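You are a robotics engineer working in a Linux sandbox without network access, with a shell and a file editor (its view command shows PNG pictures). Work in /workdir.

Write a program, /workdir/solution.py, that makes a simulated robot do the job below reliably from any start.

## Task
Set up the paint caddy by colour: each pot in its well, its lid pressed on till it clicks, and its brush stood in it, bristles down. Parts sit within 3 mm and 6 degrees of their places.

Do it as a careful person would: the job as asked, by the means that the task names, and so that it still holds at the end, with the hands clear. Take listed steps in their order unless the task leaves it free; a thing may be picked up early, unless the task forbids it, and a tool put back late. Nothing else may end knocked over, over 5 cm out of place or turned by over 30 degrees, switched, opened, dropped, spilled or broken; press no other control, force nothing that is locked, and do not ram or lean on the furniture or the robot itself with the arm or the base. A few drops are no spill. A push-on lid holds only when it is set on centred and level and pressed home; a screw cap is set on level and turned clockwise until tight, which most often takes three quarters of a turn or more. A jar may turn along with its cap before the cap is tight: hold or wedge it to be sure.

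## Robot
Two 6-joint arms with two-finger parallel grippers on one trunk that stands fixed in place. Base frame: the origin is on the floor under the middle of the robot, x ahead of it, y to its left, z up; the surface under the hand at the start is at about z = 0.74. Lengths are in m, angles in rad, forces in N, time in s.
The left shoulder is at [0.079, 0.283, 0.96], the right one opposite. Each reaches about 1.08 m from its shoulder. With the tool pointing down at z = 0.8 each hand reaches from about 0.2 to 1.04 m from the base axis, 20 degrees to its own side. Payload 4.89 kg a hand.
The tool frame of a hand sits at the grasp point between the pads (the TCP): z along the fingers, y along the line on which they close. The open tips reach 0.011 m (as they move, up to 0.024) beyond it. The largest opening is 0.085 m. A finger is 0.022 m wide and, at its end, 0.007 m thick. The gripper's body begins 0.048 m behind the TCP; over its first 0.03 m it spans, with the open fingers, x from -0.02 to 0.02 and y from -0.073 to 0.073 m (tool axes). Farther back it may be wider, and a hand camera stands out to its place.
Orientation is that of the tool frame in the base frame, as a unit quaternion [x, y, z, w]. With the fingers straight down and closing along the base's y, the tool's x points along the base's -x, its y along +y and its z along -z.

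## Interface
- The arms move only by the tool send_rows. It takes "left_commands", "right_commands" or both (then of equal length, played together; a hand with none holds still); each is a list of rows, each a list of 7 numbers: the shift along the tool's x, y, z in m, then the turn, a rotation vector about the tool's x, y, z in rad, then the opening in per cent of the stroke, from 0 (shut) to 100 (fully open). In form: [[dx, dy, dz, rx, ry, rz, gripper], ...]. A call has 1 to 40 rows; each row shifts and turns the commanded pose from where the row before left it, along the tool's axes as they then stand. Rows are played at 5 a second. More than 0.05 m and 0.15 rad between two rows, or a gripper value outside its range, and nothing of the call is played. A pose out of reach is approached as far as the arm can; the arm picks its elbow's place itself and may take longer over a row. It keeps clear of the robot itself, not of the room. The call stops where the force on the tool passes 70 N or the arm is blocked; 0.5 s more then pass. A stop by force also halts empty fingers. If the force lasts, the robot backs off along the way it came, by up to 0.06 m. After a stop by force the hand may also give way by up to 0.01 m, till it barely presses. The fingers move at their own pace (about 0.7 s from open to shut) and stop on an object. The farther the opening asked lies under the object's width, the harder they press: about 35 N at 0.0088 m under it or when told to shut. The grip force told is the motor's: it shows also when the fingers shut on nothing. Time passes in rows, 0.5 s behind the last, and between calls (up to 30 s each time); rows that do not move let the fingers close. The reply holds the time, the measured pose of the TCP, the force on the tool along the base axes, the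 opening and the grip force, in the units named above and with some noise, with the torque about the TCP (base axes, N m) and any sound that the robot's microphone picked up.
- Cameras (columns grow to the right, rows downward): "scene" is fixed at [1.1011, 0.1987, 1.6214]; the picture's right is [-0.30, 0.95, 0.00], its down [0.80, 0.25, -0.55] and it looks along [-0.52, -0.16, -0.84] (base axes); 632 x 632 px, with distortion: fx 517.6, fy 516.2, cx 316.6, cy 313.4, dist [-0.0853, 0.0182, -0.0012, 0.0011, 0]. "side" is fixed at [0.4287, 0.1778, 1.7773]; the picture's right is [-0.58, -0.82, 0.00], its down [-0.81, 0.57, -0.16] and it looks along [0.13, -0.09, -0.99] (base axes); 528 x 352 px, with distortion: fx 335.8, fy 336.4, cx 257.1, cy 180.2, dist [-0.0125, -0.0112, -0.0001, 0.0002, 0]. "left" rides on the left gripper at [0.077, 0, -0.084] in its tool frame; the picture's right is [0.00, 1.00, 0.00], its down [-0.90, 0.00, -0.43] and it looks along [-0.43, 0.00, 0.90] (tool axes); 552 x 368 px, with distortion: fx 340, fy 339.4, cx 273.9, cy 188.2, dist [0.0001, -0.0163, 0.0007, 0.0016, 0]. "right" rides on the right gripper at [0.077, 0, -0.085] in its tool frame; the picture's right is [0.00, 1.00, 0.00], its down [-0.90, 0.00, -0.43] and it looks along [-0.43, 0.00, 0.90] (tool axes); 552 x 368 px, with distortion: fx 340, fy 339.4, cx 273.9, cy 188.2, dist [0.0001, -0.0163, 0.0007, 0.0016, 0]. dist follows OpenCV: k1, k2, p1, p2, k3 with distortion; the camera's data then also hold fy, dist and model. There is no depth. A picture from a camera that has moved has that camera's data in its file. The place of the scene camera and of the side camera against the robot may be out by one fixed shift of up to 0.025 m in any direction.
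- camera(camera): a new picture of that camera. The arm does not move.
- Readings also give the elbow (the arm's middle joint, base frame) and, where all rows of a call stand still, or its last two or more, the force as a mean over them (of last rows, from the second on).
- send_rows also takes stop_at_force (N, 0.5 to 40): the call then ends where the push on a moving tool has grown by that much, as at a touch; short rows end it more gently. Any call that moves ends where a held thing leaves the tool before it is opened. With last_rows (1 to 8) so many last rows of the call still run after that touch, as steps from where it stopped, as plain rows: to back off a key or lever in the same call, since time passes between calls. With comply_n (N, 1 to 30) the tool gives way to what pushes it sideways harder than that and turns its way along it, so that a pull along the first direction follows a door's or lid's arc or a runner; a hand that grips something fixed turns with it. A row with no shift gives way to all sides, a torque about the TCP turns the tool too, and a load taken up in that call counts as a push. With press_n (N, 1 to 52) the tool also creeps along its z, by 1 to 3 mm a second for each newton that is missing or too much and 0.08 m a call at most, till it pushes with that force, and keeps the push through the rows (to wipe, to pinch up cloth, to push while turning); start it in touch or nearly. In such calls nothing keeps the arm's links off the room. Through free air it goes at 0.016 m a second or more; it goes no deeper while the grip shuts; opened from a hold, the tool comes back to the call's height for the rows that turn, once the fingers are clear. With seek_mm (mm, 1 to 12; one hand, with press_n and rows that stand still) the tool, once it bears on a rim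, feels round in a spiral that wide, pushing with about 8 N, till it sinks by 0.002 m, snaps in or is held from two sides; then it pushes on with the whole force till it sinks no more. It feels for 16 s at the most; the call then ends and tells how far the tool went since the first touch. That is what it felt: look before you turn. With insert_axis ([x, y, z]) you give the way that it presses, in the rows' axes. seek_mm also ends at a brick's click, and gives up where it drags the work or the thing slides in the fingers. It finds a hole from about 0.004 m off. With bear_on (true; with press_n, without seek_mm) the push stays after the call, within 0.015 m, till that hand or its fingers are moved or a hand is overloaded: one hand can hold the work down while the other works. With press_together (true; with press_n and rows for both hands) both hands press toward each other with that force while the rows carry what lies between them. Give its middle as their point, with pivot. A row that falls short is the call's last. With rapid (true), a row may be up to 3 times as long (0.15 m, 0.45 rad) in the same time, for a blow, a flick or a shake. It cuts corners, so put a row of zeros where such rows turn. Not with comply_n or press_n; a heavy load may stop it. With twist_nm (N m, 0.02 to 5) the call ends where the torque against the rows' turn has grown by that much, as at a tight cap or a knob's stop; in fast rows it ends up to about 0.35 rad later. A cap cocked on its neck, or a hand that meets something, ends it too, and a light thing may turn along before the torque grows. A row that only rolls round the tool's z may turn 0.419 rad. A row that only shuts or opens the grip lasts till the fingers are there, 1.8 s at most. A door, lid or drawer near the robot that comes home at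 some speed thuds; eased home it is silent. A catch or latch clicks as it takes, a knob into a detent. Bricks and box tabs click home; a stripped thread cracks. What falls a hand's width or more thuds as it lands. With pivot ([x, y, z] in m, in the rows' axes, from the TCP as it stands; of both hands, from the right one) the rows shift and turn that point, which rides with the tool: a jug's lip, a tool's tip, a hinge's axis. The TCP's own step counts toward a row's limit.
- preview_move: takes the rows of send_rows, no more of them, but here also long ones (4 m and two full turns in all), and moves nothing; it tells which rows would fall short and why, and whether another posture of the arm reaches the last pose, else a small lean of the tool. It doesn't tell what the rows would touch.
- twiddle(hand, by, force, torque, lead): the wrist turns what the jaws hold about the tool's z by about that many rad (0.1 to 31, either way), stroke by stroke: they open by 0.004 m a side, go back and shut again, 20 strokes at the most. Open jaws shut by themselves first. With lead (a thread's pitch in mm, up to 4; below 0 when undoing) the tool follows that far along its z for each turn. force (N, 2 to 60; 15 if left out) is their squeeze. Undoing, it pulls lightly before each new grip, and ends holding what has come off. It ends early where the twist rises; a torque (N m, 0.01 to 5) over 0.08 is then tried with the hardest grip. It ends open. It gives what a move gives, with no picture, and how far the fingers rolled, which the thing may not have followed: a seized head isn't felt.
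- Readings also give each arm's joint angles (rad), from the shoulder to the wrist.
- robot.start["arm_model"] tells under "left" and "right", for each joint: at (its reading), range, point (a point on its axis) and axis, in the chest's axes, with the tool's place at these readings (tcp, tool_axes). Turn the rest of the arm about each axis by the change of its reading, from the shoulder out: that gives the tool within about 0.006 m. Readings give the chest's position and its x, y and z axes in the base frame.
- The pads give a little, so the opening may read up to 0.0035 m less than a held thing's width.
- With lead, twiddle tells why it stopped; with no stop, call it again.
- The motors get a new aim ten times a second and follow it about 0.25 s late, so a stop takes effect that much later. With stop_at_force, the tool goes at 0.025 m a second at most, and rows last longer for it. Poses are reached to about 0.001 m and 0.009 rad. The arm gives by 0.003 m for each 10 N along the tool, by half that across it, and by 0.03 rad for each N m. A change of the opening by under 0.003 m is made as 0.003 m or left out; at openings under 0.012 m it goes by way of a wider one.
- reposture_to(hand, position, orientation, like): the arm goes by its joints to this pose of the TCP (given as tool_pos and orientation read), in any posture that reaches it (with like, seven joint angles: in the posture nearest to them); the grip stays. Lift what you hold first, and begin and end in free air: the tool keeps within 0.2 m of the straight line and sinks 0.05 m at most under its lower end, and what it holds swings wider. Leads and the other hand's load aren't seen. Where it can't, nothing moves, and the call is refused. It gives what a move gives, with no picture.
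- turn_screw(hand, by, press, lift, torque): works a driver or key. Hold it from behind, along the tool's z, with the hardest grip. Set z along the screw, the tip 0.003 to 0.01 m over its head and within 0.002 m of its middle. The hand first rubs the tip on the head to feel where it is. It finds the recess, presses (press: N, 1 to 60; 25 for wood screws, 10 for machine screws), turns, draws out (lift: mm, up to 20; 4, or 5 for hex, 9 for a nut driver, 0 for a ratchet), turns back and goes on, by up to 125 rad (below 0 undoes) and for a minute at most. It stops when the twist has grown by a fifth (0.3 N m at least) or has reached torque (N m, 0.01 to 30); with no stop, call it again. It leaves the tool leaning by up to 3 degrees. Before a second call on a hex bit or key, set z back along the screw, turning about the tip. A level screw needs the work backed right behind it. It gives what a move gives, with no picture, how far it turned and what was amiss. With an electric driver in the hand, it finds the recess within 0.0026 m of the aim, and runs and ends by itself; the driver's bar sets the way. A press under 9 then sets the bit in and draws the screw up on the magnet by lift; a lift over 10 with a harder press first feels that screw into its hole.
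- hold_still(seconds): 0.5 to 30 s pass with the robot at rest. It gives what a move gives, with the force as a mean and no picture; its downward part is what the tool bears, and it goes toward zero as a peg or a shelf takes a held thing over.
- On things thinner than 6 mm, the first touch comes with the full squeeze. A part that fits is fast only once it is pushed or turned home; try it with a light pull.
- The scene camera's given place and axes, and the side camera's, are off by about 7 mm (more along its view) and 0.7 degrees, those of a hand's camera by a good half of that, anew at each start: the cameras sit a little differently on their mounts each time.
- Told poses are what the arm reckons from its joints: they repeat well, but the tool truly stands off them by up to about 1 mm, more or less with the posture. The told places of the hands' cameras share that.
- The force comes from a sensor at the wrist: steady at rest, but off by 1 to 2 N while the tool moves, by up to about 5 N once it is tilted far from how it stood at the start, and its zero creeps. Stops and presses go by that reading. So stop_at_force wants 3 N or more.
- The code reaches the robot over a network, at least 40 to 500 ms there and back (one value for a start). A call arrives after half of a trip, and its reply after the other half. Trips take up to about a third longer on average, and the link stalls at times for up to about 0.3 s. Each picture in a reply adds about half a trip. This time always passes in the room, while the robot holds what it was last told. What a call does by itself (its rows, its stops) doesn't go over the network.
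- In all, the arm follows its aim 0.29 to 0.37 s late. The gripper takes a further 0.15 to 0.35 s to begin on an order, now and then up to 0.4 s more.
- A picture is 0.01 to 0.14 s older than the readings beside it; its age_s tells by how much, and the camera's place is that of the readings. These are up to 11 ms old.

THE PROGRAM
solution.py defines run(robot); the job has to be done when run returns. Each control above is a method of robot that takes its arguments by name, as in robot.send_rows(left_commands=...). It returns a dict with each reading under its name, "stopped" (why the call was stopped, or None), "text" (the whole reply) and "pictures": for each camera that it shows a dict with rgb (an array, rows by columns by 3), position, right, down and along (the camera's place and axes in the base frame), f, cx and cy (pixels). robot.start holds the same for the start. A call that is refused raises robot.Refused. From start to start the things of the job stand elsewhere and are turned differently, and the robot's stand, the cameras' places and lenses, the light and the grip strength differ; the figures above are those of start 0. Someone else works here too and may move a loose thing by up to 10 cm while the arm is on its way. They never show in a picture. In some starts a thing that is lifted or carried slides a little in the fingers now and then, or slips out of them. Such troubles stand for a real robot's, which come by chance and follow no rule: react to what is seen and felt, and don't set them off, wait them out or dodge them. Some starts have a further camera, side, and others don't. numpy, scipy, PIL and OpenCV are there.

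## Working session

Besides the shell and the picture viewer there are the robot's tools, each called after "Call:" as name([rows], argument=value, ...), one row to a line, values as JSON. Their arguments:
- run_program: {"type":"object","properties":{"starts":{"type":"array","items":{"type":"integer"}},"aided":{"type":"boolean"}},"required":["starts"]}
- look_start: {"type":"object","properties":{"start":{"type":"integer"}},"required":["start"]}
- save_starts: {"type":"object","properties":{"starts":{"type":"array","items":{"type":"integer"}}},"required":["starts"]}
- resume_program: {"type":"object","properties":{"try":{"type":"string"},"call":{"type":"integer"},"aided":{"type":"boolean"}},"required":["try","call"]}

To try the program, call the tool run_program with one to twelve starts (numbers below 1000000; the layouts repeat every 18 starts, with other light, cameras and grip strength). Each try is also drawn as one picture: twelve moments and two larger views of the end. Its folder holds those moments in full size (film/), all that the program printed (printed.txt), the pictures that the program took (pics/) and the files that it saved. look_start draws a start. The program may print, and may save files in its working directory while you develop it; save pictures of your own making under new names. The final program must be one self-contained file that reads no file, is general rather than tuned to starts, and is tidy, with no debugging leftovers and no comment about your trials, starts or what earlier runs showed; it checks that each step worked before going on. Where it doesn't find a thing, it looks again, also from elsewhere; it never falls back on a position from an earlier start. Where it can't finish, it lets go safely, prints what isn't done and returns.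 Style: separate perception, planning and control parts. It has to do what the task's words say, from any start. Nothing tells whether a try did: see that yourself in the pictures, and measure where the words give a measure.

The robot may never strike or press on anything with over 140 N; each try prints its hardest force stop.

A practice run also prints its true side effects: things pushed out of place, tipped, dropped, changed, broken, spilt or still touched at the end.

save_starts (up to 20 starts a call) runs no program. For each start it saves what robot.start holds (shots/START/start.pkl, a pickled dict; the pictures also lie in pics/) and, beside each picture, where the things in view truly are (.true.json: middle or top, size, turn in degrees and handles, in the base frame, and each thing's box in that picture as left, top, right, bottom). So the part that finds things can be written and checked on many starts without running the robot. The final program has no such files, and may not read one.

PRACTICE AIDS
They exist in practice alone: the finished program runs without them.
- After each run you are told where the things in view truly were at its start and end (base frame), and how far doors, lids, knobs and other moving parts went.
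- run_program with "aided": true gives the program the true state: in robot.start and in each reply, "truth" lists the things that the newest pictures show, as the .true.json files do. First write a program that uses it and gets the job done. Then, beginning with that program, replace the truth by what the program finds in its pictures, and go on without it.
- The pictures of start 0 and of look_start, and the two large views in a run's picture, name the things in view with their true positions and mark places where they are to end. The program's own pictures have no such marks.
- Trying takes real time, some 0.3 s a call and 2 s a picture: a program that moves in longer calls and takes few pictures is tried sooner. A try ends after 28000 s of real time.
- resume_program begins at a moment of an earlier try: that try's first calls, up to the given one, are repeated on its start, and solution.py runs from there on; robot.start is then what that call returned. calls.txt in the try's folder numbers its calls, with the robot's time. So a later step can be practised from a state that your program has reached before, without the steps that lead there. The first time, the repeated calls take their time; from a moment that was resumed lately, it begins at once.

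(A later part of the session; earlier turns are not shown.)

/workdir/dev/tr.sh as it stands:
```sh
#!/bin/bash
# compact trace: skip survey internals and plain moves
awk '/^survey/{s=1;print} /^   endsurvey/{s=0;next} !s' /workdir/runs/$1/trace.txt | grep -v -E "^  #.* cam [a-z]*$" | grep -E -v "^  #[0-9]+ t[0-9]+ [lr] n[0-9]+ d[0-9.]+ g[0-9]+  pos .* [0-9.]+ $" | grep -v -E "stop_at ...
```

Call:
run_program(starts=[36,37,38,39,40,41,42,43,44,45,46,47], aided=true)

```text
start 36: the program ran to its end; ended at 1505 s after 862 calls; force stops 0; side effects: none; picture: runs/018_start36/film.png
truly, at the start (base frame, m): paint caddy middle [0.61, 0.0, 0.753], turned -90.0 degrees; red paint pot middle [0.549, 0.217, 0.767], turned -107.0 degrees; red chubby brush middle [0.745, -0.291, 0.817], turned -95.0 degrees; yellow paint pot middle [0.748, 0.211, 0.767], turned -67.0 degrees; yellow chubby brush middle [0.755, -0.159, 0.817], turned -95.0 degrees; blue paint pot middle [0.489, -0.19, 0.767], turned -159.0 degrees; blue chubby brush middle [0.748, -0.247, 0.817], turned -95.0 degrees; orange paint pot middle [0.671, 0.26, 0.767], turned -9.0 degrees; orange chubby brush middle [0.741, -0.334, 0.817], turned -95.0 degrees; green paint pot middle [0.579, 0.368, 0.767], turned 83.0 degrees; green chubby brush middle [0.752, -0.203, 0.817], turned -95.0 degrees; red funnel lid middle [0.574, -0.325, 0.751], turned -125.0 degrees; yellow funnel lid middle [0.59, -0.213, 0.751], turned 164.0 degrees; blue funnel lid middle [0.743, 0.116, 0.751], turned -13.0 degrees; orange funnel lid middle [0.472, -0.332, 0.751], turned 6.0 degrees; green funnel lid middle [0.466, 0.29, 0.751], turned -84.0 degrees
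truly, at the end (base frame, m): paint caddy middle [0.61, 0.0, 0.753], turned -90.0 degrees; red paint pot middle [0.648, 0.088, 0.773], turned -114.0 degrees; red chubby brush middle [0.647, 0.088, 0.821], turned -147.0 degrees; yellow paint pot middle [0.648, -0.001, 0.773], turned -81.0 degrees; yellow chubby brush middle [0.648, 0.0, 0.821], turned -155.0 degrees; blue paint pot middle [0.648, -0.088, 0.773], turned -158.0 degrees; blue chubby brush middle [0.648, -0.089, 0.821], turned -162.0 degrees; orange paint pot middle [0.574, 0.044, 0.773], turned -33.0 degrees; orange chubby brush middle [0.574, 0.045, 0.821], turned -44.0 degrees; green paint pot middle [0.573, -0.045, 0.773], turned 46.0 degrees; green chubby brush middle [0.573, -0.045, 0.821], turned -79.0 degrees; red funnel lid middle [0.648, 0.088, 0.804], turned -87.0 degrees; yellow funnel lid middle [0.648, -0.001, 0.804], turned -174.0 degrees; blue funnel lid middle [0.648, -0.088, 0.804], turned -36.0 degrees; orange funnel lid middle [0.574, 0.044, 0.804], turned 64.0 degrees; green funnel lid middle [0.573, -0.045, 0.804], turned -114.0 degrees
Setback: the orange lid is no longer between the fingers.
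Setback: the orange brush does not go into its place.
Setback: the orange brush does not go into its place.
Setback: the orange brush has slipped out of the fingers.
Setback: the orange brush is not where it was.
Setback: the orange brush is not where it was.
Setback: the orange brush is not where it was.
Setback: the orange brush is not where it was.
Setback: the orange brush is not where it was.
Setback: the orange brush is not where it was.
Setback: the orange brush is not where it was.
Setback: the orange brush is not where it was.
The caddy is set up.
calls 862 robot time 1505.1 cpu 52

start 37: the program ran to its end; ended at 1082 s after 718 calls; force stops 0; side effects: none; picture: runs/018_start37/film.png
truly, at the start (base frame, m): paint caddy middle [0.651, 0.043, 0.753], turned -80.0 degrees; red paint pot middle [0.516, 0.308, 0.767], turned 176.0 degrees; red chubby brush middle [0.781, -0.319, 0.817], turned -77.0 degrees; yellow paint pot middle [0.71, 0.476, 0.767], turned 8.0 degrees; yellow chubby brush middle [0.751, -0.19, 0.817], turned -77.0 degrees; blue paint pot middle [0.504, 0.051, 0.767], turned 80.0 degrees; blue chubby brush middle [0.771, -0.276, 0.817], turned -77.0 degrees; orange paint pot middle [0.624, 0.25, 0.767], turned 6.0 degrees; orange chubby brush middle [0.791, -0.362, 0.817], turned -77.0 degrees; green paint pot middle [0.61, 0.334, 0.767], turned -88.0 degrees; green chubby brush middle [0.761, -0.233, 0.817], turned -77.0 degrees; red funnel lid middle [0.66, -0.186, 0.751], turned 38.0 degrees; yellow funnel lid middle [0.478, -0.094, 0.751], turned 166.0 degrees; blue funnel lid middle [0.758, 0.319, 0.751], turned -74.0 degrees; orange funnel lid middle [0.543, -0.215, 0.751], turned 86.0 degrees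; green funnel lid middle [0.543, 0.465, 0.751], turned 118.0 degrees
truly, at the end (base frame, m): paint caddy middle [0.652, 0.043, 0.753], turned -80.0 degrees; red paint pot middle [0.674, 0.137, 0.773], turned 161.0 degrees; red chubby brush middle [0.674, 0.137, 0.821], turned 43.0 degrees; yellow paint pot middle [0.689, 0.05, 0.773], turned -29.0 degrees; yellow chubby brush middle [0.69, 0.049, 0.821], turned 16.0 degrees; blue paint pot middle [0.704, -0.037, 0.773], turned 80.0 degrees; blue chubby brush middle [0.703, -0.037, 0.821], turned 8.0 degrees; orange paint pot middle [0.607, 0.081, 0.773], turned -8.0 degrees; orange chubby brush middle [0.608, 0.081, 0.821], turned -46.0 degrees; green paint pot middle [0.622, -0.008, 0.773], turned -65.0 degrees; green chubby brush middle [0.621, -0.008, 0.821], turned -62.0 degrees; red funnel lid middle [0.674, 0.137, 0.804], turned 61.0 degrees; yellow funnel lid middle [0.689, 0.05, 0.804], turned 176.0 degrees; blue funnel lid middle [0.704, -0.037, 0.804], turned -97.0 degrees; orange funnel lid middle [0.607, 0.081, 0.804], turned 116.0 degrees; green funnel lid middle [0.622, -0.008, 0.804], turned 74.0 degrees
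Setback: the yellow brush does not go into its place.
Setback: the orange brush does not go into its place.
Setback: the orange brush does not go into its place.
The caddy is set up.
calls 718 robot time 1082.0 cpu 35

start 38: the program ran to its end; ended at 1165 s after 758 calls; force stops 0; side effects: none; picture: runs/018_start38/film.png
truly, at the start (base frame, m): paint caddy middle [0.761, 0.019, 0.753], turned -6.0 degrees; red paint pot middle [0.619, 0.188, 0.767], turned -62.0 degrees; red chubby brush middle [0.942, -0.352, 0.817], turned -87.0 degrees; yellow paint pot middle [0.86, 0.357, 0.767], turned -11.0 degrees; yellow chubby brush middle [0.935, -0.22, 0.817], turned -87.0 degrees; blue paint pot middle [0.679, -0.246, 0.767], turned 171.0 degrees; blue chubby brush middle [0.94, -0.308, 0.817], turned -87.0 degrees; orange paint pot middle [0.831, 0.238, 0.767], turned -86.0 degrees; orange chubby brush middle [0.944, -0.396, 0.817], turned -87.0 degrees; green paint pot middle [0.761, 0.277, 0.767], turned 97.0 degrees; green chubby brush middle [0.937, -0.264, 0.817], turned -87.0 degrees; red funnel lid middle [0.777, -0.261, 0.751], turned 86.0 degrees; yellow funnel lid middle [0.837, -0.183, 0.751], turned 177.0 degrees; blue funnel lid middle [0.92, 0.26, 0.751], turned 94.0 degrees; orange funnel lid middle [0.65, -0.38, 0.751], turned 132.0 degrees; green funnel lid middle [0.62, 0.288, 0.751], turned -22.0 degrees
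truly, at the end (base frame, m): paint caddy middle [0.762, 0.019, 0.753], turned -6.0 degrees; red paint pot middle [0.678, 0.066, 0.773], turned -78.0 degrees; red chubby brush middle [0.678, 0.066, 0.821], turned -57.0 degrees; yellow paint pot middle [0.767, 0.056, 0.773], turned -34.0 degrees; yellow chubby brush middle [0.768, 0.055, 0.821], turned 61.0 degrees; blue paint pot middle [0.854, 0.047, 0.773], turned -169.0 degrees; blue chubby brush middle [0.855, 0.048, 0.821], turned -12.0 degrees; orange paint pot middle [0.715, -0.014, 0.773], turned -107.0 degrees; orange chubby brush middle [0.714, -0.014, 0.821], turned -125.0 degrees; green paint pot middle [0.802, -0.024, 0.773], turned 66.0 degrees; green chubby brush middle [0.802, -0.024, 0.821], turned -124.0 degrees; red funnel lid middle [0.678, 0.066, 0.805], turned 138.0 degrees; yellow funnel lid middle [0.767, 0.056, 0.804], turned 169.0 degrees; blue funnel lid middle [0.854, 0.047, 0.804], turned 79.0 degrees; orange funnel lid middle [0.715, -0.014, 0.804], turned 159.0 degrees; green funnel lid middle [0.802, -0.024, 0.804], turned -37.0 degrees
Setback: the green pot is no longer between the fingers.
Setback: the orange lid has slipped out of the fingers.
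Setback: the yellow brush has slipped out of the fingers.
Setback: the yellow brush does not go into its place.
Setback: the yellow brush does not go into its place.
Setback: the yellow brush can't be brought to its place as it is held.
Setback: there is no way to look from enough sides.
The caddy is set up.
calls 758 robot time 1164.7 cpu 46

start 39: the program ran to its end; ended at 1159 s after 716 calls; force stops 0; side effects: none; picture: runs/018_start39/film.png
truly, at the start (base frame, m): paint caddy middle [0.667, -0.066, 0.753], turned -170.0 degrees; red paint pot middle [0.533, 0.086, 0.767], turned -142.0 degrees; red chubby brush middle [0.897, -0.353, 0.817], turned -71.0 degrees; yellow paint pot middle [0.757, 0.292, 0.767], turned -39.0 degrees; yellow chubby brush middle [0.854, -0.228, 0.817], turned -71.0 degrees; blue paint pot middle [0.511, -0.24, 0.767], turned -74.0 degrees; blue chubby brush middle [0.882, -0.312, 0.817], turned -71.0 degrees; orange paint pot middle [0.63, 0.159, 0.767], turned 21.0 degrees; orange chubby brush middle [0.911, -0.395, 0.817], turned -71.0 degrees; green paint pot middle [0.735, 0.199, 0.767], turned -173.0 degrees; green chubby brush middle [0.868, -0.27, 0.817], turned -71.0 degrees; red funnel lid middle [0.697, -0.427, 0.751], turned 52.0 degrees; yellow funnel lid middle [0.755, -0.274, 0.751], turned 136.0 degrees; blue funnel lid middle [0.748, 0.096, 0.751], turned -175.0 degrees; orange funnel lid middle [0.606, -0.36, 0.751], turned -13.0 degrees; green funnel lid middle [0.543, 0.195, 0.751], turned 146.0 degrees
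truly, at the end (base frame, m): paint caddy middle [0.667, -0.066, 0.753], turned -170.0 degrees; red paint pot middle [0.76, -0.087, 0.773], turned -151.0 degrees; red chubby brush middle [0.759, -0.087, 0.821], turned 9.0 degrees; yellow paint pot middle [0.675, -0.102, 0.773], turned -92.0 degrees; yellow chubby brush middle [0.809, -0.178, 0.785], turned -143.0 degrees; blue paint pot middle [0.588, -0.118, 0.773], turned -67.0 degrees; blue chubby brush middle [0.588, -0.117, 0.821], turned -56.0 degrees; orange paint pot middle [0.705, -0.021, 0.773], turned 13.0 degrees; orange chubby brush middle [0.706, -0.021, 0.821], turned -41.0 degrees; green paint pot middle [0.618, -0.036, 0.773], turned 165.0 degrees; green chubby brush middle [0.619, -0.035, 0.821], turned 19.0 degrees; red funnel lid middle [0.76, -0.087, 0.804], turned 80.0 degrees; yellow funnel lid middle [0.675, -0.102, 0.804], turned 150.0 degrees; blue funnel lid middle [0.588, -0.118, 0.804], turned 155.0 degrees; orange funnel lid middle [0.705, -0.021, 0.804], turned 10.0 degrees; green funnel lid middle [0.618, -0.036, 0.804], turned 124.0 degrees
Setback: the blue lid is no longer between the fingers.
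Setback: the yellow brush does not go into its place.
Setback: the right hand has met something on its way.
Setback: the yellow brush can't be gripped where it was seen.
Setback: the yellow brush can't be gripped where it was seen.
Setback: the yellow brush can't be gripped where it was seen.
Setback: the yellow brush can't be gripped where it was seen.
Setback: the yellow brush can't be gripped where it was seen.
Setback: the yellow brush can't be gripped where it was seen.
Not done: yellow brush.
calls 716 robot time 1158.7 cpu 64

start 40: the program ran to its end; ended at 813 s after 518 calls; force stops 0; side effects: none; picture: runs/018_start40/film.png
truly, at the start (base frame, m): paint caddy middle [0.582, 0.133, 0.753], turned -78.0 degrees; red paint pot middle [0.522, 0.386, 0.767], turned -173.0 degrees; red chubby brush middle [0.752, -0.265, 0.817], turned -84.0 degrees; yellow paint pot middle [0.77, 0.465, 0.767], turned 96.0 degrees; yellow chubby brush middle [0.737, -0.134, 0.817], turned -84.0 degrees; blue paint pot middle [0.517, -0.082, 0.767], turned 108.0 degrees; blue chubby brush middle [0.747, -0.222, 0.817], turned -84.0 degrees; orange paint pot middle [0.6, 0.329, 0.767], turned 160.0 degrees; orange chubby brush middle [0.757, -0.309, 0.817], turned -84.0 degrees; green paint pot middle [0.613, 0.422, 0.767], turned -113.0 degrees; green chubby brush middle [0.742, -0.178, 0.817], turned -84.0 degrees; red funnel lid middle [0.625, -0.198, 0.751], turned -127.0 degrees; yellow funnel lid middle [0.633, -0.075, 0.751], turned -93.0 degrees; blue funnel lid middle [0.799, 0.261, 0.751], turned 106.0 degrees; orange funnel lid middle [0.475, -0.224, 0.751], turned 120.0 degrees; green funnel lid middle [0.442, 0.375, 0.751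], turned -86.0 degrees
truly, at the end (base frame, m): paint caddy middle [0.582, 0.133, 0.753], turned -78.0 degrees; red paint pot middle [0.6, 0.227, 0.773], turned 172.0 degrees; red chubby brush middle [0.6, 0.228, 0.821], turned -166.0 degrees; yellow paint pot middle [0.619, 0.14, 0.773], turned 67.0 degrees; yellow chubby brush middle [0.619, 0.14, 0.821], turned -143.0 degrees; blue paint pot middle [0.638, 0.054, 0.773], turned 123.0 degrees; blue chubby brush middle [0.637, 0.054, 0.821], turned 29.0 degrees; orange paint pot middle [0.537, 0.168, 0.773], turned -148.0 degrees; orange chubby brush middle [0.537, 0.169, 0.821], turned -46.0 degrees; green paint pot middle [0.555, 0.082, 0.773], turned -172.0 degrees; green chubby brush middle [0.555, 0.082, 0.821], turned -54.0 degrees; red funnel lid middle [0.6, 0.227, 0.805], turned -97.0 degrees; yellow funnel lid middle [0.619, 0.14, 0.804], turned -78.0 degrees; blue funnel lid middle [0.638, 0.054, 0.804], turned 82.0 degrees; orange funnel lid middle [0.537, 0.168, 0.804], turned 150.0 degrees; green funnel lid middle [0.555, 0.082, 0.804], turned -124.0 degrees
The caddy is set up.
calls 518 robot time 812.6 cpu 29

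start 41: the program ran to its end; ended at 2093 s after 1451 calls; force stops 0; side effects: pc brush yellow is still touched; picture: runs/018_start41/film.png
truly, at the start (base frame, m): paint caddy middle [0.655, -0.039, 0.753], turned 83.0 degrees; red paint pot middle [0.642, 0.161, 0.767], turned -101.0 degrees; red chubby brush middle [0.875, -0.393, 0.817], turned -79.0 degrees; yellow paint pot middle [0.757, 0.309, 0.767], turned 127.0 degrees; yellow chubby brush middle [0.85, -0.263, 0.817], turned -79.0 degrees; blue paint pot middle [0.607, -0.264, 0.767], turned 106.0 degrees; blue chubby brush middle [0.867, -0.35, 0.817], turned -79.0 degrees; orange paint pot middle [0.746, 0.186, 0.767], turned -101.0 degrees; orange chubby brush middle [0.884, -0.436, 0.817], turned -79.0 degrees; green paint pot middle [0.582, 0.348, 0.767], turned -99.0 degrees; green chubby brush middle [0.859, -0.307, 0.817], turned -79.0 degrees; red funnel lid middle [0.755, -0.402, 0.751], turned 17.0 degrees; yellow funnel lid middle [0.727, -0.238, 0.751], turned -114.0 degrees; blue funnel lid middle [0.839, 0.189, 0.751], turned -48.0 degrees; orange funnel lid middle [0.581, -0.361, 0.751], turned 92.0 degrees; green funnel lid middle [0.551, 0.165, 0.751], turned 5.0 degrees
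truly, at the end (base frame, m): paint caddy middle [0.655, -0.039, 0.753], turned 83.0 degrees; red paint pot middle [0.608, -0.122, 0.773], turned -78.0 degrees; red chubby brush middle [0.607, -0.123, 0.821], turned -59.0 degrees; yellow paint pot middle [0.62, -0.034, 0.773], turned 94.0 degrees; yellow chubby brush middle [0.625, -0.036, 0.887], turned -116.0 degrees; blue paint pot middle [0.63, 0.052, 0.773], turned 129.0 degrees; blue chubby brush middle [0.63, 0.052, 0.821], turned 26.0 degrees; orange paint pot middle [0.688, -0.088, 0.773], turned -123.0 degrees; orange chubby brush middle [0.689, -0.088, 0.821], turned 11.0 degrees; green paint pot middle [0.699, -0.001, 0.773], turned -129.0 degrees; green chubby brush middle [0.7, -0.002, 0.821], turned 18.0 degrees; red funnel lid middle [0.608, -0.122, 0.804], turned 39.0 degrees; yellow funnel lid middle [0.62, -0.034, 0.804], turned -55.0 degrees; blue funnel lid middle [0.63, 0.052, 0.804], turned -63.0 degrees; orange funnel lid middle [0.688, -0.088, 0.804], turned 115.0 degrees; green funnel lid middle [0.699, -0.001, 0.804], turned -2.0 degrees
Setback: the blue pot is not where it was.
Setback: the yellow lid sits cocked on its pot.
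Setback: the place of the yellow brush can't be made out.
Setback: the place of the yellow brush can't be made out.
Setback: the place of the yellow brush can't be made out.
Setback: the place of the yellow brush can't be made out.
Setback: the place of the yellow brush can't be made out.
Setback: the place of the yellow brush can't be made out.
Setback: the place of the yellow brush can't be made out.
Setback: the place of the yellow brush can't be made out.
Setback: the place of the yellow brush can't be made out.
Setback: the red brush is not where it was.
Setback: the red brush is not where it was.
Setback: the red brush is not where it was.
Setback: the place of the yellow brush can't be made out.
Setback: the place of the yellow brush can't be made out.
Setback: the yellow brush has slipped out of the fingers.
Setback: the yellow brush meets no floor in its place.
Setback: the yellow brush can't be brought to its place as it is held.
Setback: the yellow brush meets no floor in its place.
Setback: the yellow brush meets no floor in its place.
Setback: the yellow brush can't be brought to its place as it is held.
Setback: the yellow brush meets no floor in its place.
Setback: the yellow brush meets no floor in its place.
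Setback: the yellow brush can't be brought to its place as it is held.
Setback: the yellow brush meets no floor in its place.
Setback: the yellow brush can't be brought to its place as it is held.
cut off
calls 1451 robot time 2092.5 cpu 142

start 42: the program ran to its end; ended at 1032 s after 697 calls; force stops 0; side effects: none; picture: runs/018_start42/film.png
truly, at the start (base frame, m): paint caddy middle [0.72, 0.035, 0.753], turned -93.0 degrees; red paint pot middle [0.572, 0.228, 0.767], turned 48.0 degrees; red chubby brush middle [0.85, -0.313, 0.817], turned -118.0 degrees; yellow paint pot middle [0.799, 0.361, 0.767], turned -71.0 degrees; yellow chubby brush middle [0.912, -0.196, 0.817], turned -118.0 degrees; blue paint pot middle [0.559, -0.078, 0.767], turned 21.0 degrees; blue chubby brush middle [0.871, -0.274, 0.817], turned -118.0 degrees; orange paint pot middle [0.67, 0.265, 0.767], turned -10.0 degrees; orange chubby brush middle [0.83, -0.352, 0.817], turned -118.0 degrees; green paint pot middle [0.561, 0.321, 0.767], turned -53.0 degrees; green chubby brush middle [0.891, -0.235, 0.817], turned -118.0 degrees; red funnel lid middle [0.726, -0.273, 0.751], turned 160.0 degrees; yellow funnel lid middle [0.685, -0.181, 0.751], turned 29.0 degrees; blue funnel lid middle [0.771, 0.264, 0.751], turned 67.0 degrees; orange funnel lid middle [0.625, -0.297, 0.751], turned -118.0 degrees; green funnel lid middle [0.627, 0.465, 0.751], turned -34.0 degrees
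truly, at the end (base frame, m): paint caddy middle [0.721, 0.035, 0.753], turned -93.0 degrees; red paint pot middle [0.762, 0.122, 0.773], turned 71.0 degrees; red chubby brush middle [0.762, 0.122, 0.821], turned -148.0 degrees; yellow paint pot middle [0.759, 0.033, 0.773], turned -101.0 degrees; yellow chubby brush middle [0.759, 0.033, 0.821], turned -140.0 degrees; blue paint pot middle [0.753, -0.056, 0.773], turned 30.0 degrees; blue chubby brush middle [0.753, -0.057, 0.821], turned -155.0 degrees; orange paint pot middle [0.685, 0.079, 0.773], turned -14.0 degrees; orange chubby brush middle [0.685, 0.079, 0.821], turned -78.0 degrees; green paint pot middle [0.68, -0.008, 0.773], turned -83.0 degrees; green chubby brush middle [0.679, -0.008, 0.821], turned -95.0 degrees; red funnel lid middle [0.763, 0.122, 0.805], turned -139.0 degrees; yellow funnel lid middle [0.759, 0.033, 0.804], turned 36.0 degrees; blue funnel lid middle [0.753, -0.056, 0.804], turned 37.0 degrees; orange funnel lid middle [0.685, 0.079, 0.804], turned -80.0 degrees; green funnel lid middle [0.68, -0.008, 0.804], turned -82.0 degrees
Setback: the green lid is no longer between the fingers.
Setback: the orange brush does not go into its place.
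Setback: the orange brush does not go into its place.
The caddy is set up.
calls 697 robot time 1032.1 cpu 35

start 43: the program ran to its end; ended at 852 s after 583 calls; force stops 0; side effects: none; picture: runs/018_start43/film.png
truly, at the start (base frame, m): paint caddy middle [0.617, 0.048, 0.753], turned -6.0 degrees; red paint pot middle [0.458, 0.235, 0.767], turned 61.0 degrees; red chubby brush middle [0.815, -0.331, 0.817], turned -85.0 degrees; yellow paint pot middle [0.718, 0.326, 0.767], turned 64.0 degrees; yellow chubby brush middle [0.805, -0.2, 0.817], turned -85.0 degrees; blue paint pot middle [0.502, -0.127, 0.767], turned -40.0 degrees; blue chubby brush middle [0.812, -0.287, 0.817], turned -85.0 degrees; orange paint pot middle [0.587, 0.202, 0.767], turned 166.0 degrees; orange chubby brush middle [0.819, -0.375, 0.817], turned -85.0 degrees; green paint pot middle [0.594, 0.301, 0.767], turned -161.0 degrees; green chubby brush middle [0.808, -0.243, 0.817], turned -85.0 degrees; red funnel lid middle [0.697, -0.249, 0.751], turned -2.0 degrees; yellow funnel lid middle [0.652, -0.113, 0.751], turned -173.0 degrees; blue funnel lid middle [0.693, 0.198, 0.751], turned -133.0 degrees; orange funnel lid middle [0.591, -0.251, 0.751], turned -153.0 degrees; green funnel lid middle [0.582, 0.397, 0.751], turned 119.0 degrees
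truly, at the end (base frame, m): paint caddy middle [0.618, 0.048, 0.753], turned -6.0 degrees; red paint pot middle [0.535, 0.095, 0.773], turned 41.0 degrees; red chubby brush middle [0.534, 0.094, 0.821], turned -48.0 degrees; yellow paint pot middle [0.623, 0.085, 0.773], turned 40.0 degrees; yellow chubby brush middle [0.622, 0.085, 0.821], turned -63.0 degrees; blue paint pot middle [0.71, 0.074, 0.773], turned -17.0 degrees; blue chubby brush middle [0.71, 0.073, 0.821], turned 35.0 degrees; orange paint pot middle [0.57, 0.016, 0.773], turned 143.0 degrees; orange chubby brush middle [0.571, 0.016, 0.821], turned 27.0 degrees; green paint pot middle [0.658, 0.004, 0.773], turned 161.0 degrees; green chubby brush middle [0.658, 0.004, 0.821], turned 20.0 degrees; red funnel lid middle [0.535, 0.095, 0.804], turned 51.0 degrees; yellow funnel lid middle [0.623, 0.085, 0.804], turned -151.0 degrees; blue funnel lid middle [0.71, 0.074, 0.804], turned -141.0 degrees; orange funnel lid middle [0.57, 0.016, 0.804], turned -123.0 degrees; green funnel lid middle [0.658, 0.004, 0.804], turned 96.0 degrees
Setback: the red pot or something else is in the fingers' way.
Setback: the yellow brush does not go into its place.
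The caddy is set up.
calls 583 robot time 851.5 cpu 32

start 44: the program ran to its end; ended at 1188 s after 628 calls; force stops 0; side effects: none; picture: runs/018_start44/film.png
truly, at the start (base frame, m): paint caddy middle [0.682, 0.143, 0.753], turned 180.0 degrees; red paint pot middle [0.472, 0.139, 0.767], turned 20.0 degrees; red chubby brush middle [0.762, -0.165, 0.817], turned -88.0 degrees; yellow paint pot middle [0.756, 0.419, 0.767], turned -40.0 degrees; yellow chubby brush middle [0.758, -0.033, 0.817], turned -88.0 degrees; blue paint pot middle [0.552, -0.092, 0.767], turned -13.0 degrees; blue chubby brush middle [0.761, -0.121, 0.817], turned -88.0 degrees; orange paint pot middle [0.558, 0.323, 0.767], turned -35.0 degrees; orange chubby brush middle [0.763, -0.209, 0.817], turned -88.0 degrees; green paint pot middle [0.642, 0.34, 0.767], turned -102.0 degrees; green chubby brush middle [0.759, -0.077, 0.817], turned -88.0 degrees; red funnel lid middle [0.674, -0.201, 0.751], turned 145.0 degrees; yellow funnel lid middle [0.658, -0.071, 0.751], turned -153.0 degrees; blue funnel lid middle [0.752, 0.329, 0.751], turned 3.0 degrees; orange funnel lid middle [0.528, -0.187, 0.751], turned -52.0 degrees; green funnel lid middle [0.504, 0.409, 0.751], turned -162.0 degrees
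truly, at the end (base frame, m): paint caddy middle [0.683, 0.143, 0.753], turned 180.0 degrees; red paint pot middle [0.771, 0.105, 0.773], turned 36.0 degrees; red chubby brush middle [0.771, 0.104, 0.821], turned -148.0 degrees; yellow paint pot middle [0.682, 0.106, 0.773], turned -101.0 degrees; yellow chubby brush middle [0.684, 0.104, 0.821], turned 144.0 degrees; blue paint pot middle [0.596, 0.106, 0.773], turned 11.0 degrees; blue chubby brush middle [0.596, 0.106, 0.821], turned -67.0 degrees; orange paint pot middle [0.727, 0.181, 0.773], turned -42.0 degrees; orange chubby brush middle [0.727, 0.181, 0.821], turned -68.0 degrees; green paint pot middle [0.638, 0.181, 0.773], turned -116.0 degrees; green chubby brush middle [0.638, 0.18, 0.821], turned -141.0 degrees; red funnel lid middle [0.771, 0.105, 0.804], turned 159.0 degrees; yellow funnel lid middle [0.682, 0.106, 0.804], turned -132.0 degrees; blue funnel lid middle [0.596, 0.106, 0.804], turned 4.0 degrees; orange funnel lid middle [0.727, 0.181, 0.804], turned -16.0 degrees; green funnel lid middle [0.638, 0.181, 0.804], turned 176.0 degrees
Setback: the red pot is no longer between the fingers.
Setback: the yellow brush does not go into its place.
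The caddy is set up.
calls 628 robot time 1187.4 cpu 32

start 45: the program ran to its end; ended at 769 s after 505 calls; force stops 0; side effects: none; picture: runs/018_start45/film.png
truly, at the start (base frame, m): paint caddy middle [0.696, 0.018, 0.753], turned -15.0 degrees; red paint pot middle [0.564, 0.184, 0.767], turned 89.0 degrees; red chubby brush middle [0.813, -0.318, 0.817], turned -105.0 degrees; yellow paint pot middle [0.782, 0.35, 0.767], turned 84.0 degrees; yellow chubby brush middle [0.848, -0.191, 0.817], turned -105.0 degrees; blue paint pot middle [0.52, -0.16, 0.767], turned 92.0 degrees; blue chubby brush middle [0.825, -0.275, 0.817], turned -105.0 degrees; orange paint pot middle [0.65, 0.27, 0.767], turned 154.0 degrees; orange chubby brush middle [0.802, -0.36, 0.817], turned -105.0 degrees; green paint pot middle [0.54, 0.4, 0.767], turned -115.0 degrees; green chubby brush middle [0.836, -0.233, 0.817], turned -105.0 degrees; red funnel lid middle [0.716, -0.324, 0.751], turned 15.0 degrees; yellow funnel lid middle [0.621, -0.173, 0.751], turned -57.0 degrees; blue funnel lid middle [0.8, 0.227, 0.751], turned -2.0 degrees; orange funnel lid middle [0.538, -0.29, 0.751], turned 5.0 degrees; green funnel lid middle [0.557, 0.281, 0.751], turned -180.0 degrees
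truly, at the end (base frame, m): paint caddy middle [0.697, 0.018, 0.753], turned -15.0 degrees; red paint pot middle [0.623, 0.078, 0.773], turned 89.0 degrees; red chubby brush middle [0.623, 0.077, 0.821], turned -75.0 degrees; yellow paint pot middle [0.707, 0.054, 0.773], turned 54.0 degrees; yellow chubby brush middle [0.707, 0.054, 0.821], turned -82.0 degrees; blue paint pot middle [0.792, 0.031, 0.773], turned 106.0 degrees; blue chubby brush middle [0.793, 0.03, 0.821], turned -158.0 degrees; orange paint pot middle [0.646, -0.006, 0.773], turned 131.0 degrees; orange chubby brush middle [0.647, -0.006, 0.821], turned -158.0 degrees; green paint pot middle [0.73, -0.03, 0.773], turned -153.0 degrees; green chubby brush middle [0.73, -0.031, 0.821], turned -158.0 degrees; red funnel lid middle [0.623, 0.078, 0.804], turned 45.0 degrees; yellow funnel lid middle [0.707, 0.054, 0.804], turned -42.0 degrees; blue funnel lid middle [0.792, 0.031, 0.804], turned -17.0 degrees; orange funnel lid middle [0.646, -0.006, 0.804], turned 27.0 degrees; green funnel lid middle [0.73, -0.03, 0.804], turned 157.0 degrees
The caddy is set up.
calls 505 robot time 768.5 cpu 28

start 46: the program ran to its end; ended at 864 s after 553 calls; force stops 0; side effects: none; picture: runs/018_start46/film.png
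truly, at the start (base frame, m): paint caddy middle [0.767, 0.034, 0.753], turned -92.0 degrees; red paint pot middle [0.64, 0.115, 0.767], turned 95.0 degrees; red chubby brush middle [0.957, -0.309, 0.817], turned -81.0 degrees; yellow paint pot middle [0.926, 0.334, 0.767], turned 124.0 degrees; yellow chubby brush middle [0.937, -0.179, 0.817], turned -81.0 degrees; blue paint pot middle [0.646, -0.166, 0.767], turned 176.0 degrees; blue chubby brush middle [0.951, -0.266, 0.817], turned -81.0 degrees; orange paint pot middle [0.787, 0.242, 0.767], turned -18.0 degrees; orange chubby brush middle [0.964, -0.353, 0.817], turned -81.0 degrees; green paint pot middle [0.73, 0.367, 0.767], turned -124.0 degrees; green chubby brush middle [0.944, -0.222, 0.817], turned -81.0 degrees; red funnel lid middle [0.825, -0.288, 0.751], turned 109.0 degrees; yellow funnel lid middle [0.728, -0.222, 0.751], turned -83.0 degrees; blue funnel lid middle [0.927, 0.178, 0.751], turned 130.0 degrees; orange funnel lid middle [0.66, -0.381, 0.751], turned 23.0 degrees; green funnel lid middle [0.637, 0.356, 0.751], turned -27.0 degrees
truly, at the end (base frame, m): paint caddy middle [0.767, 0.034, 0.753], turned -92.0 degrees; red paint pot middle [0.808, 0.121, 0.773], turned 87.0 degrees; red chubby brush middle [0.809, 0.121, 0.821], turned 1.0 degrees; yellow paint pot middle [0.805, 0.032, 0.773], turned 109.0 degrees; yellow chubby brush middle [0.804, 0.033, 0.821], turned -14.0 degrees; blue paint pot middle [0.802, -0.055, 0.773], turned -177.0 degrees; blue chubby brush middle [0.803, -0.054, 0.821], turned -134.0 degrees; orange paint pot middle [0.732, 0.08, 0.773], turned -32.0 degrees; orange chubby brush middle [0.732, 0.08, 0.821], turned -51.0 degrees; green paint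 pot middle [0.728, -0.009, 0.773], turned -154.0 degrees; green chubby brush middle [0.728, -0.009, 0.821], turned -66.0 degrees; red funnel lid middle [0.808, 0.121, 0.804], turned 133.0 degrees; yellow funnel lid middle [0.805, 0.032, 0.804], turned -69.0 degrees; blue funnel lid middle [0.802, -0.055, 0.805], turned 123.0 degrees; orange funnel lid middle [0.732, 0.08, 0.804], turned 60.0 degrees; green funnel lid middle [0.728, -0.009, 0.804], turned -57.0 degrees
Setback: the red lid is no longer between the fingers.
The caddy is set up.
calls 553 robot time 863.5 cpu 32

start 47: the program ran to its end; ended at 859 s after 564 calls; force stops 0; side effects: none; picture: runs/018_start47/film.png
truly, at the start (base frame, m): paint caddy middle [0.715, 0.031, 0.753], turned 178.0 degrees; red paint pot middle [0.698, 0.206, 0.767], turned 67.0 degrees; red chubby brush middle [0.775, -0.26, 0.817], turned -108.0 degrees; yellow paint pot middle [0.714, 0.491, 0.767], turned 61.0 degrees; yellow chubby brush middle [0.816, -0.134, 0.817], turned -108.0 degrees; blue paint pot middle [0.507, -0.127, 0.767], turned -108.0 degrees; blue chubby brush middle [0.788, -0.218, 0.817], turned -108.0 degrees; orange paint pot middle [0.703, 0.312, 0.767], turned -128.0 degrees; orange chubby brush middle [0.761, -0.302, 0.817], turned -108.0 degrees; green paint pot middle [0.617, 0.453, 0.767], turned -134.0 degrees; green chubby brush middle [0.802, -0.176, 0.817], turned -108.0 degrees; red funnel lid middle [0.637, -0.236, 0.751], turned 95.0 degrees; yellow funnel lid middle [0.622, -0.134, 0.751], turned 120.0 degrees; blue funnel lid middle [0.807, 0.286, 0.751], turned 96.0 degrees; orange funnel lid middle [0.514, -0.281, 0.751], turned -75.0 degrees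; green funnel lid middle [0.528, 0.27, 0.751], turned -20.0 degrees
truly, at the end (base frame, m): paint caddy middle [0.715, 0.031, 0.753], turned 178.0 degrees; red paint pot middle [0.802, -0.009, 0.773], turned 56.0 degrees; red chubby brush middle [0.801, -0.01, 0.821], turned -144.0 degrees; yellow paint pot middle [0.714, -0.006, 0.773], turned 24.0 degrees; yellow chubby brush middle [0.717, -0.005, 0.821], turned -152.0 degrees; blue paint pot middle [0.626, -0.002, 0.773], turned -94.0 degrees; blue chubby brush middle [0.625, -0.002, 0.821], turned -92.0 degrees; orange paint pot middle [0.761, 0.067, 0.773], turned -142.0 degrees; orange chubby brush middle [0.762, 0.066, 0.821], turned -85.0 degrees; green paint pot middle [0.673, 0.072, 0.773], turned -172.0 degrees; green chubby brush middle [0.672, 0.071, 0.821], turned -145.0 degrees; red funnel lid middle [0.802, -0.009, 0.804], turned 148.0 degrees; yellow funnel lid middle [0.714, -0.006, 0.804], turned 127.0 degrees; blue funnel lid middle [0.626, -0.002, 0.804], turned 91.0 degrees; orange funnel lid middle [0.761, 0.067, 0.804], turned -78.0 degrees; green funnel lid middle [0.673, 0.072, 0.804], turned -35.0 degrees
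Setback: the green pot is no longer between the fingers.
The caddy is set up.
calls 564 robot time 858.6 cpu 31
```

```bash
cd /workdir/dev; for s in 36 37 38 39 42 43 44 47; do echo == $s; ./tr.sh 018_start$s 170 | awk '/^install (yellow|orange) brush/{p=1} /^install (red|blue|green) brush|^inspect/{p=0} p' | grep -E "^install|held in|goal|lined|PRINT|STOP" | awk '/lined/{l=$0; next} /STOP/{n++; if(n<3) print l, $0; next} {n=0; print}' | sed -e 's/#[0-9]* t[0-9]* //' -e 's/ pos / /' -e 's/w 0.01.*//'| head -26 | cut -c1-170; done
```

```text
== 36
install yellow brush
   held in tool [0.7, -0.3, 14.4] tilt 0.3 err [-1.7, -0.3, 1.2] true_tilt 1
   goal [0.6475, -0.0016, 0.749] err [-0.5, -0.6, 0.0] true_tilt 0
   lined up: foot-goal [0.2, -0.3, 70.1] tilt 0.3   r n18 d21.3 g0 sf6 [0.6481, -0.0005, 0.8859] F [-0.3, 0.4, 1.3] 
install orange brush
   held in tool [1.0, 0.0, 14.5] tilt 0.1 err [-4.5, -2.9, 0.1] true_tilt 3
   goal [0.5725, 0.0431, 0.749] err [-0.5, -0.9, 0.0] true_tilt 0
   lined up: foot-goal [0.1, -0.9, 70.0] tilt 0.3   r n24 d60.0 g0 sf6 [0.5732, 0.0432, 0.9437] F [-0.3, 0.3, 0.8] 
   lined up: foot-goal [0.0, 0.8, 70.2] tilt 0.4   r n25 d60.2 g0 sf6 [0.5727, 0.0434, 0.9438] F [0.0, 0.2, 1.2] 
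PRINT Setback: the orange brush does not go into its place.
   held in tool [1.0, -0.0, 14.5] tilt 0.2 err [-4.4, -2.3, -0.0] true_tilt 3
   goal [0.5728, 0.0431, 0.749] err [-1.2, -0.9, 0.0] true_tilt 0
   lined up: foot-goal [0.4, -0.2, 69.8] tilt 0.1   r n24 d59.8 g0 sf6 [0.5731, 0.0427, 0.9438] F [-0.7, 0.2, 0.5] 
   lined up: foot-goal [0.7, -0.5, 70.3] tilt 0.1   r n25 d60.3 g0 sf6 [0.5729, 0.0426, 0.9433] F [-0.9, 0.4, 1.6] 
PRINT Setback: the orange brush does not go into its place.
   lined up: foot-goal [-0.6, -0.6, 69.5] tilt 0.4   r n13 d51.0 g0 sf4 [0.7384, -0.3354, 0.9209] F [0.0, 0.5, -0.6] 
   lined up: foot-goal [-0.6, -0.6, 69.5] tilt 0.4   r n3 d60.0 g0  [0.7382, -0.3356, 0.9413] F [-0.2, 0.5, -0.8] w 0.0 28.8 STOP r3 the held thing left the tool
PRINT Setback: the orange brush has slipped out of the fingers.
PRINT Setback: the orange brush is not where it was.
PRINT Setback: the orange brush is not where it was.
PRINT Setback: the orange brush is not where it was.
PRINT Setback: the orange brush is not where it was.
PRINT Setback: the orange brush is not where it was.
PRINT Setback: the orange brush is not where it was.
install orange brush
PRINT Setback: the orange brush is not where it was.
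== 37
install yellow brush
   held in tool [-5.7, 1.1, 24.2] tilt 7.0 err [-1.4, -0.0, -9.2] true_tilt 2
   held in tool [-5.8, 0.5, 24.9] tilt 0.5 err [-1.0, 0.2, -8.7] true_tilt 9
   goal [0.6878, 0.0489, 0.749] err [-1.2, -0.1, 0.0] true_tilt 0
   lined up: foot-goal [0.0, -0.1, 69.6] tilt 0.3   r n24 d59.6 g0 sf6 [0.6795, 0.0443, 0.9459] F [-0.8, 0.5, 0.1] 
   lined up: foot-goal [-0.1, 0.1, 69.6] tilt 0.2   r n24 d59.6 g0 sf6 [0.6796, 0.0438, 0.9454] F [-1.1, -0.2, 0.6] 
PRINT Setback: the yellow brush does not go into its place.
   held in tool [1.6, -0.7, 15.5] tilt 9.4 err [-1.5, -0.5, -0.5] true_tilt 9
   held in tool [1.7, 0.1, 15.0] tilt 0.3 err [-0.9, -0.3, 0.7] true_tilt 0
   goal [0.6882, 0.0495, 0.749] err [-0.8, -0.5, 0.0] true_tilt 0
   lined up: foot-goal [0.1, -0.2, 69.4] tilt 0.4   r n17 d20.3 g0 sf6 [0.6905, 0.0504, 0.8862] F [-0.3, -0.8, 0.0] 
install orange brush
   held in tool [-1.1, 0.9, 17.4] tilt 3.9 err [-5.2, -1.6, -2.3] true_tilt 3
   goal [0.6056, 0.0798, 0.749] err [-1.4, -0.2, 0.0] true_tilt 0
   lined up: foot-goal [0.3, -0.2, 70.1] tilt 0.1   r n25 d60.1 g0 sf6 [0.6036, 0.0774, 0.9468] F [-0.3, 0.0, 0.5] 
   lined up: foot-goal [-0.4, 1.3, 69.8] tilt 0.3   r n24 d59.8 g0 sf6 [0.604, 0.0785, 0.9468] F [-0.9, -0.3, -0.2] 
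PRINT Setback: the orange brush does not go into its place.
   held in tool [-0.9, 0.3, 17.1] tilt 0.4 err [-5.4, -1.6, -2.5] true_tilt 6
   goal [0.6064, 0.08, 0.749] err [-0.6, -0.0, 0.0] true_tilt 0
   lined up: foot-goal [0.0, -0.6, 70.3] tilt 0.1   r n25 d60.3 g0 sf6 [0.6043, 0.078, 0.9471] F [-0.9, 0.0, 0.6] 
   lined up: foot-goal [0.7, 0.6, 70.4] tilt 0.2   r n25 d60.3 g0 sf6 [0.6042, 0.0779, 0.9473] F [-0.9, -0.2, -0.1] 
PRINT Setback: the orange brush does not go into its place.
   held in tool [2.4, 0.4, 16.0] tilt 4.9 err [-5.1, -1.8, -1.8] true_tilt 0
   held in tool [3.4, -0.4, 13.3] tilt 3.2 err [-2.0, -0.1, 1.8] true_tilt 4
   held in tool [2.8, 0.2, 12.9] tilt 23.9 err [-2.0, 0.1, 1.3] true_tilt 23
   held in tool [3.5, 0.1, 13.1] tilt 23.9 err [-1.7, -0.6, 0.6] true_tilt 23
== 38
install yellow brush
   r n6 d174.0 g0  [0.8906, -0.0672, 0.9708] F [-0.1, 0.2, 1.4] w 0.0 21.3 heard: thud STOP r6 the held thing left the tool
PRINT Setback: the yellow brush has slipped out of the fingers.
   r n13 d12.5 g0 sf4 [0.6629, -0.2978, 0.768] F [0.4, -0.5, 2.5] 
   held in tool [9.0, 1.7, 15.3] tilt 0.2 err [-1.9, 1.6, 8.2] true_tilt 1
   goal [0.7673, 0.0554, 0.749] err [0.3, -0.6, 0.0] true_tilt 0
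   lined up: foot-goal [-0.5, -0.7, 70.1] tilt 0.3   r n25 d60.2 g0 sf6 [0.7557, 0.0682, 0.9404] F [-0.6, 0.4, 2.1] 
   lined up: foot-goal [0.8, -0.2, 70.6] tilt 0.4   r n25 d60.5 g0 sf6 [0.7558, 0.0687, 0.9402] F [-0.5, 1.8, 2.8] 
PRINT Setback: the yellow brush does not go into its place.
   held in tool [8.8, 0.4, 15.4] tilt 0.1 err [-1.8, 1.1, 7.6] true_tilt 1
   goal [0.7672, 0.0545, 0.749] err [1.2, -0.5, 0.0] true_tilt 0
   lined up: foot-goal [0.4, 0.6, 70.3] tilt 0.2   r n25 d60.4 g0 sf6 [0.7554, 0.0671, 0.94] F [-0.8, 0.3, 3.1] 
   lined up: foot-goal [-0.3, 0.1, 70.0] tilt 0.3   r n25 d60.1 g0 sf6 [0.7551, 0.0673, 0.9399] F [-1.4, 1.2, 2.2] 
PRINT Setback: the yellow brush does not go into its place.
PRINT Setback: the yellow brush can't be brought to its place as it is held.
   held in tool [8.5, 0.7, 16.3] tilt 0.2 err [-0.9, 1.0, 6.7] true_tilt 1
   goal [0.7668, 0.0544, 0.749] err [0.8, -0.6, 0.0] true_tilt 0
   lined up: foot-goal [0.2, -0.3, 69.7] tilt 0.2   r n18 d21.1 g0 sf6 [0.7545, 0.0677, 0.884] F [-1.0, 1.5, 2.7] 
   lined up: foot-goal [-0.1, -1.4, 70.7] tilt 0.3   r n18 d21.3 g0 sf6 [0.7534, 0.0681, 0.8836] F [-0.4, -0.3, 2.7] 
PRINT Setback: there is no way to look from enough sides.
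install orange brush
   held in tool [2.1, -1.8, 11.9] tilt 0.2 err [-1.9, -3.1, 2.7] true_tilt 0
   goal [0.7153, -0.0146, 0.749] err [0.3, -1.6, 0.0] true_tilt 0
   lined up: foot-goal [0.4, 0.0, 69.7] tilt 0.2   r n18 d20.6 g0 sf6 [0.7137, -0.014, 0.886] F [-0.1, -0.6, 2.3] 
== 39
install orange brush
   held in tool [-1.2, -0.9, 15.4] tilt 0.2 err [0.0, -0.3, -0.8] true_tilt 1
   goal [0.704, -0.0215, 0.749] err [-1.0, -0.5, 0.0] true_tilt 0
   lined up: foot-goal [-0.5, 0.7, 69.9] tilt 0.2   r n17 d20.4 g0 sf6 [0.7004, -0.0219, 0.8849] F [-0.8, 0.0, 1.1] 
install yellow brush
   held in tool [0.9, -0.1, 16.8] tilt 4.1 err [-4.5, -1.7, -2.3] true_tilt 3
   goal [0.6735, -0.1026, 0.749] err [-0.5, -0.6, 0.0] true_tilt 0
   lined up: foot-goal [-0.6, 0.7, 70.0] tilt 0.2   r n24 d60.0 g0 sf6 [0.6722, -0.1027, 0.9472] F [-1.2, 0.1, 1.1] 
   lined up: foot-goal [0.8, -0.1, 69.9] tilt 0.4   r n24 d59.9 g0 sf6 [0.6725, -0.1027, 0.9479] F [-1.4, 0.3, 0.9] 
PRINT Setback: the yellow brush does not go into its place.
   held in tool [2.1, -0.3, 1.3] tilt 0.4 err [-7.9, -1.9, 12.8] true_tilt 7
   goal [0.6734, -0.1022, 0.749] err [-1.6, -0.2, 0.0] true_tilt 0
   lined up: foot-goal [-0.4, 0.1, 69.4] tilt 0.2   r n1 d5.0 g0 sf5 [0.6754, -0.1012, 0.9494] F [-0.5, 0.2, 0.2] 
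PRINT Setback: the right hand has met something on its way.
   lined up: foot-goal [-0.4, 0.1, 69.4] tilt 0.2   r n9 d34.7 g0 sf4 [0.8511, -0.2281, 0.9214] F [-0.3, 0.5, 0.0] 
PRINT Setback: the yellow brush can't be gripped where it was seen.
PRINT Setback: the yellow brush can't be gripped where it was seen.
install yellow brush
PRINT Setback: the yellow brush can't be gripped where it was seen.
PRINT Setback: the yellow brush can't be gripped where it was seen.
install yellow brush
PRINT Setback: the yellow brush can't be gripped where it was seen.
PRINT Setback: the yellow brush can't be gripped where it was seen.
== 42
install yellow brush
   held in tool [-2.2, -1.5, 15.5] tilt 0.3 err [0.3, -1.3, -1.0] true_tilt 1
   goal [0.758, 0.0312, 0.749] err [-0.0, -1.8, 0.0] true_tilt 0
   lined up: foot-goal [0.1, -1.0, 70.4] tilt 0.1   r n18 d21.1 g0 sf6 [0.7546, 0.0311, 0.8852] F [0.7, 0.2, 1.4] 
install orange brush
   held in tool [-0.7, 0.0, 14.3] tilt 0.2 err [-0.5, 0.1, 0.1] true_tilt 1
   held in tool [8.0, -2.0, 5.2] tilt 2.7 err [-4.0, -1.7, 9.9] true_tilt 7
   held in tool [8.0, -2.0, 5.2] tilt 0.2 err [-3.6, -3.7, 9.6] true_tilt 4
   goal [0.6851, 0.0788, 0.749] err [-0.9, -2.2, 0.0] true_tilt 0
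   lined up: foot-goal [0.8, -0.5, 69.8] tilt 0.4   r n19 d22.2 g0 sf6 [0.6916, 0.0848, 0.8859] F [-0.3, 0.1, 2.5] 
   lined up: foot-goal [0.7, -0.5, 70.3] tilt 0.2   r n19 d22.3 g0 sf6 [0.6921, 0.0846, 0.8859] F [-0.3, -0.2, 2.1] 
PRINT Setback: the orange brush does not go into its place.
   held in tool [8.0, -2.0, 5.2] tilt 0.3 err [-2.9, -3.7, 9.7] true_tilt 4
   goal [0.6847, 0.0783, 0.749] err [-0.3, -1.7, 0.0] true_tilt 0
   lined up: foot-goal [0.3, 0.3, 69.9] tilt 0.3   r n18 d21.5 g0 sf6 [0.6908, 0.0845, 0.8851] F [-0.2, 0.1, 2.0] 
   lined up: foot-goal [0.8, -0.2, 70.0] tilt 0.2   r n19 d22.0 g0 sf6 [0.6914, 0.0841, 0.8856] F [-0.4, 0.5, 1.7] 
PRINT Setback: the orange brush does not go into its place.
   lined up: foot-goal [-0.2, 0.2, 70.1] tilt 0.2   r n12 d11.4 g0 sf4 [0.8298, -0.3512, 0.8814] F [0.1, 0.1, 1.1] 
   held in tool [-0.3, 0.0, 15.1] tilt 0.0 err [0.0, 0.3, -0.0] true_tilt 1
   goal [0.6844, 0.0778, 0.749] err [-0.6, -2.2, 0.0] true_tilt 0
   lined up: foot-goal [0.1, 0.2, 69.9] tilt 0.2   r n18 d20.7 g0 sf6 [0.6846, 0.0781, 0.8863] F [-0.2, 0.0, 2.2] 
== 43
install yellow brush
   held in tool [-7.2, -1.5, 24.8] tilt 6.7 err [-0.5, -1.7, -9.2] true_tilt 3
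   held in tool [-7.6, -1.5, 25.2] tilt 0.3 err [1.0, -1.1, -9.3] true_tilt 10
   goal [0.6221, 0.0824, 0.749] err [0.1, -1.6, 0.0] true_tilt 0
   lined up: foot-goal [-0.2, -0.4, 70.3] tilt 0.4   r n25 d60.4 g0 sf6 [0.6121, 0.0777, 0.9459] F [-1.0, 1.6, 0.7] 
   lined up: foot-goal [0.9, -0.3, 69.2] tilt 0.2   r n24 d59.2 g0 sf6 [0.612, 0.0776, 0.9455] F [-0.7, 1.0, 0.7] 
PRINT Setback: the yellow brush does not go into its place.
   held in tool [-0.6, -1.6, 16.3] tilt 9.2 err [0.6, -1.1, -1.5] true_tilt 10
   held in tool [-0.7, -1.9, 16.4] tilt 0.3 err [0.2, -1.8, -1.2] true_tilt 1
   goal [0.6223, 0.083, 0.749] err [-0.7, -2.0, 0.0] true_tilt 0
   lined up: foot-goal [-0.6, 0.1, 70.7] tilt 0.2   r n18 d21.2 g0 sf6 [0.6209, 0.0841, 0.8858] F [-0.8, 0.2, 1.1] 
install orange brush
   held in tool [4.4, -2.1, 12.6] tilt 0.2 err [-1.1, -2.4, 1.6] true_tilt 0
   goal [0.5698, 0.0137, 0.749] err [-0.2, -1.3, 0.0] true_tilt 0
   lined up: foot-goal [0.7, 0.6, 69.9] tilt 0.4   r n18 d20.6 g0 sf6 [0.573, 0.0178, 0.8847] F [-0.7, -0.2, 0.8] 
== 44
install orange brush
   held in tool [3.1, -0.5, 12.0] tilt 4.4 err [-1.0, -0.6, 1.4] true_tilt 3
   goal [0.7277, 0.1807, 0.749] err [0.7, -0.3, 0.0] true_tilt 0
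   lined up: foot-goal [0.2, -0.3, 70.1] tilt 0.3   r n18 d21.5 g0 sf6 [0.7275, 0.1814, 0.8855] F [-0.7, 1.4, 0.6] 
install yellow brush
   held in tool [6.3, -0.3, 6.0] tilt 3.4 err [-4.1, -2.1, 8.5] true_tilt 0
   goal [0.684, 0.1066, 0.749] err [1.0, -0.4, 0.0] true_tilt 0
   lined up: foot-goal [-0.1, -0.5, 70.1] tilt 0.4   r n19 d22.0 g0 sf6 [0.6896, 0.11, 0.8866] F [-0.7, 0.7, 1.3] 
   lined up: foot-goal [-0.7, -0.4, 70.4] tilt 0.5   r n19 d22.7 g0 sf6 [0.6903, 0.1103, 0.8872] F [-0.6, 0.5, 1.5] 
PRINT Setback: the yellow brush does not go into its place.
   held in tool [1.0, 0.7, 10.7] tilt 0.1 err [0.4, -0.4, 4.4] true_tilt 4
   goal [0.684, 0.1053, 0.749] err [0.0, -0.7, 0.0] true_tilt 0
   lined up: foot-goal [0.5, -0.6, 69.8] tilt 0.2   r n24 d59.8 g0 sf6 [0.6856, 0.1033, 0.941] F [0.0, 0.9, -0.5] 
   lined up: foot-goal [0.4, 0.4, 69.9] tilt 0.2   r n18 d20.7 g0 sf6 [0.685, 0.1039, 0.8858] F [0.1, 1.0, 0.4] 
== 47
install orange brush
   held in tool [0.2, -1.0, 15.2] tilt 3.0 err [1.9, 0.1, -1.1] true_tilt 3
   goal [0.7625, 0.0663, 0.749] err [1.5, 0.3, 0.0] true_tilt 0
   lined up: foot-goal [-0.6, -0.5, 69.4] tilt 0.3   r n17 d20.2 g0 sf6 [0.7608, 0.0662, 0.8856] F [-0.2, -0.6, 0.7] 
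install yellow brush
   held in tool [2.6, -0.2, 11.5] tilt 0.1 err [-2.3, -1.5, 3.6] true_tilt 1
   goal [0.7159, -0.0056, 0.749] err [0.9, 0.4, 0.0] true_tilt 0
   lined up: foot-goal [0.4, 0.5, 69.9] tilt 0.1   r n24 d59.9 g0 sf6 [0.7185, -0.0043, 0.9419] F [0.2, 0.2, -0.4] 
   lined up: foot-goal [-0.4, 0.4, 69.9] tilt 0.2   r n18 d21.0 g0 sf6 [0.7178, -0.005, 0.8869] F [-0.6, 0.4, 1.3] 
```

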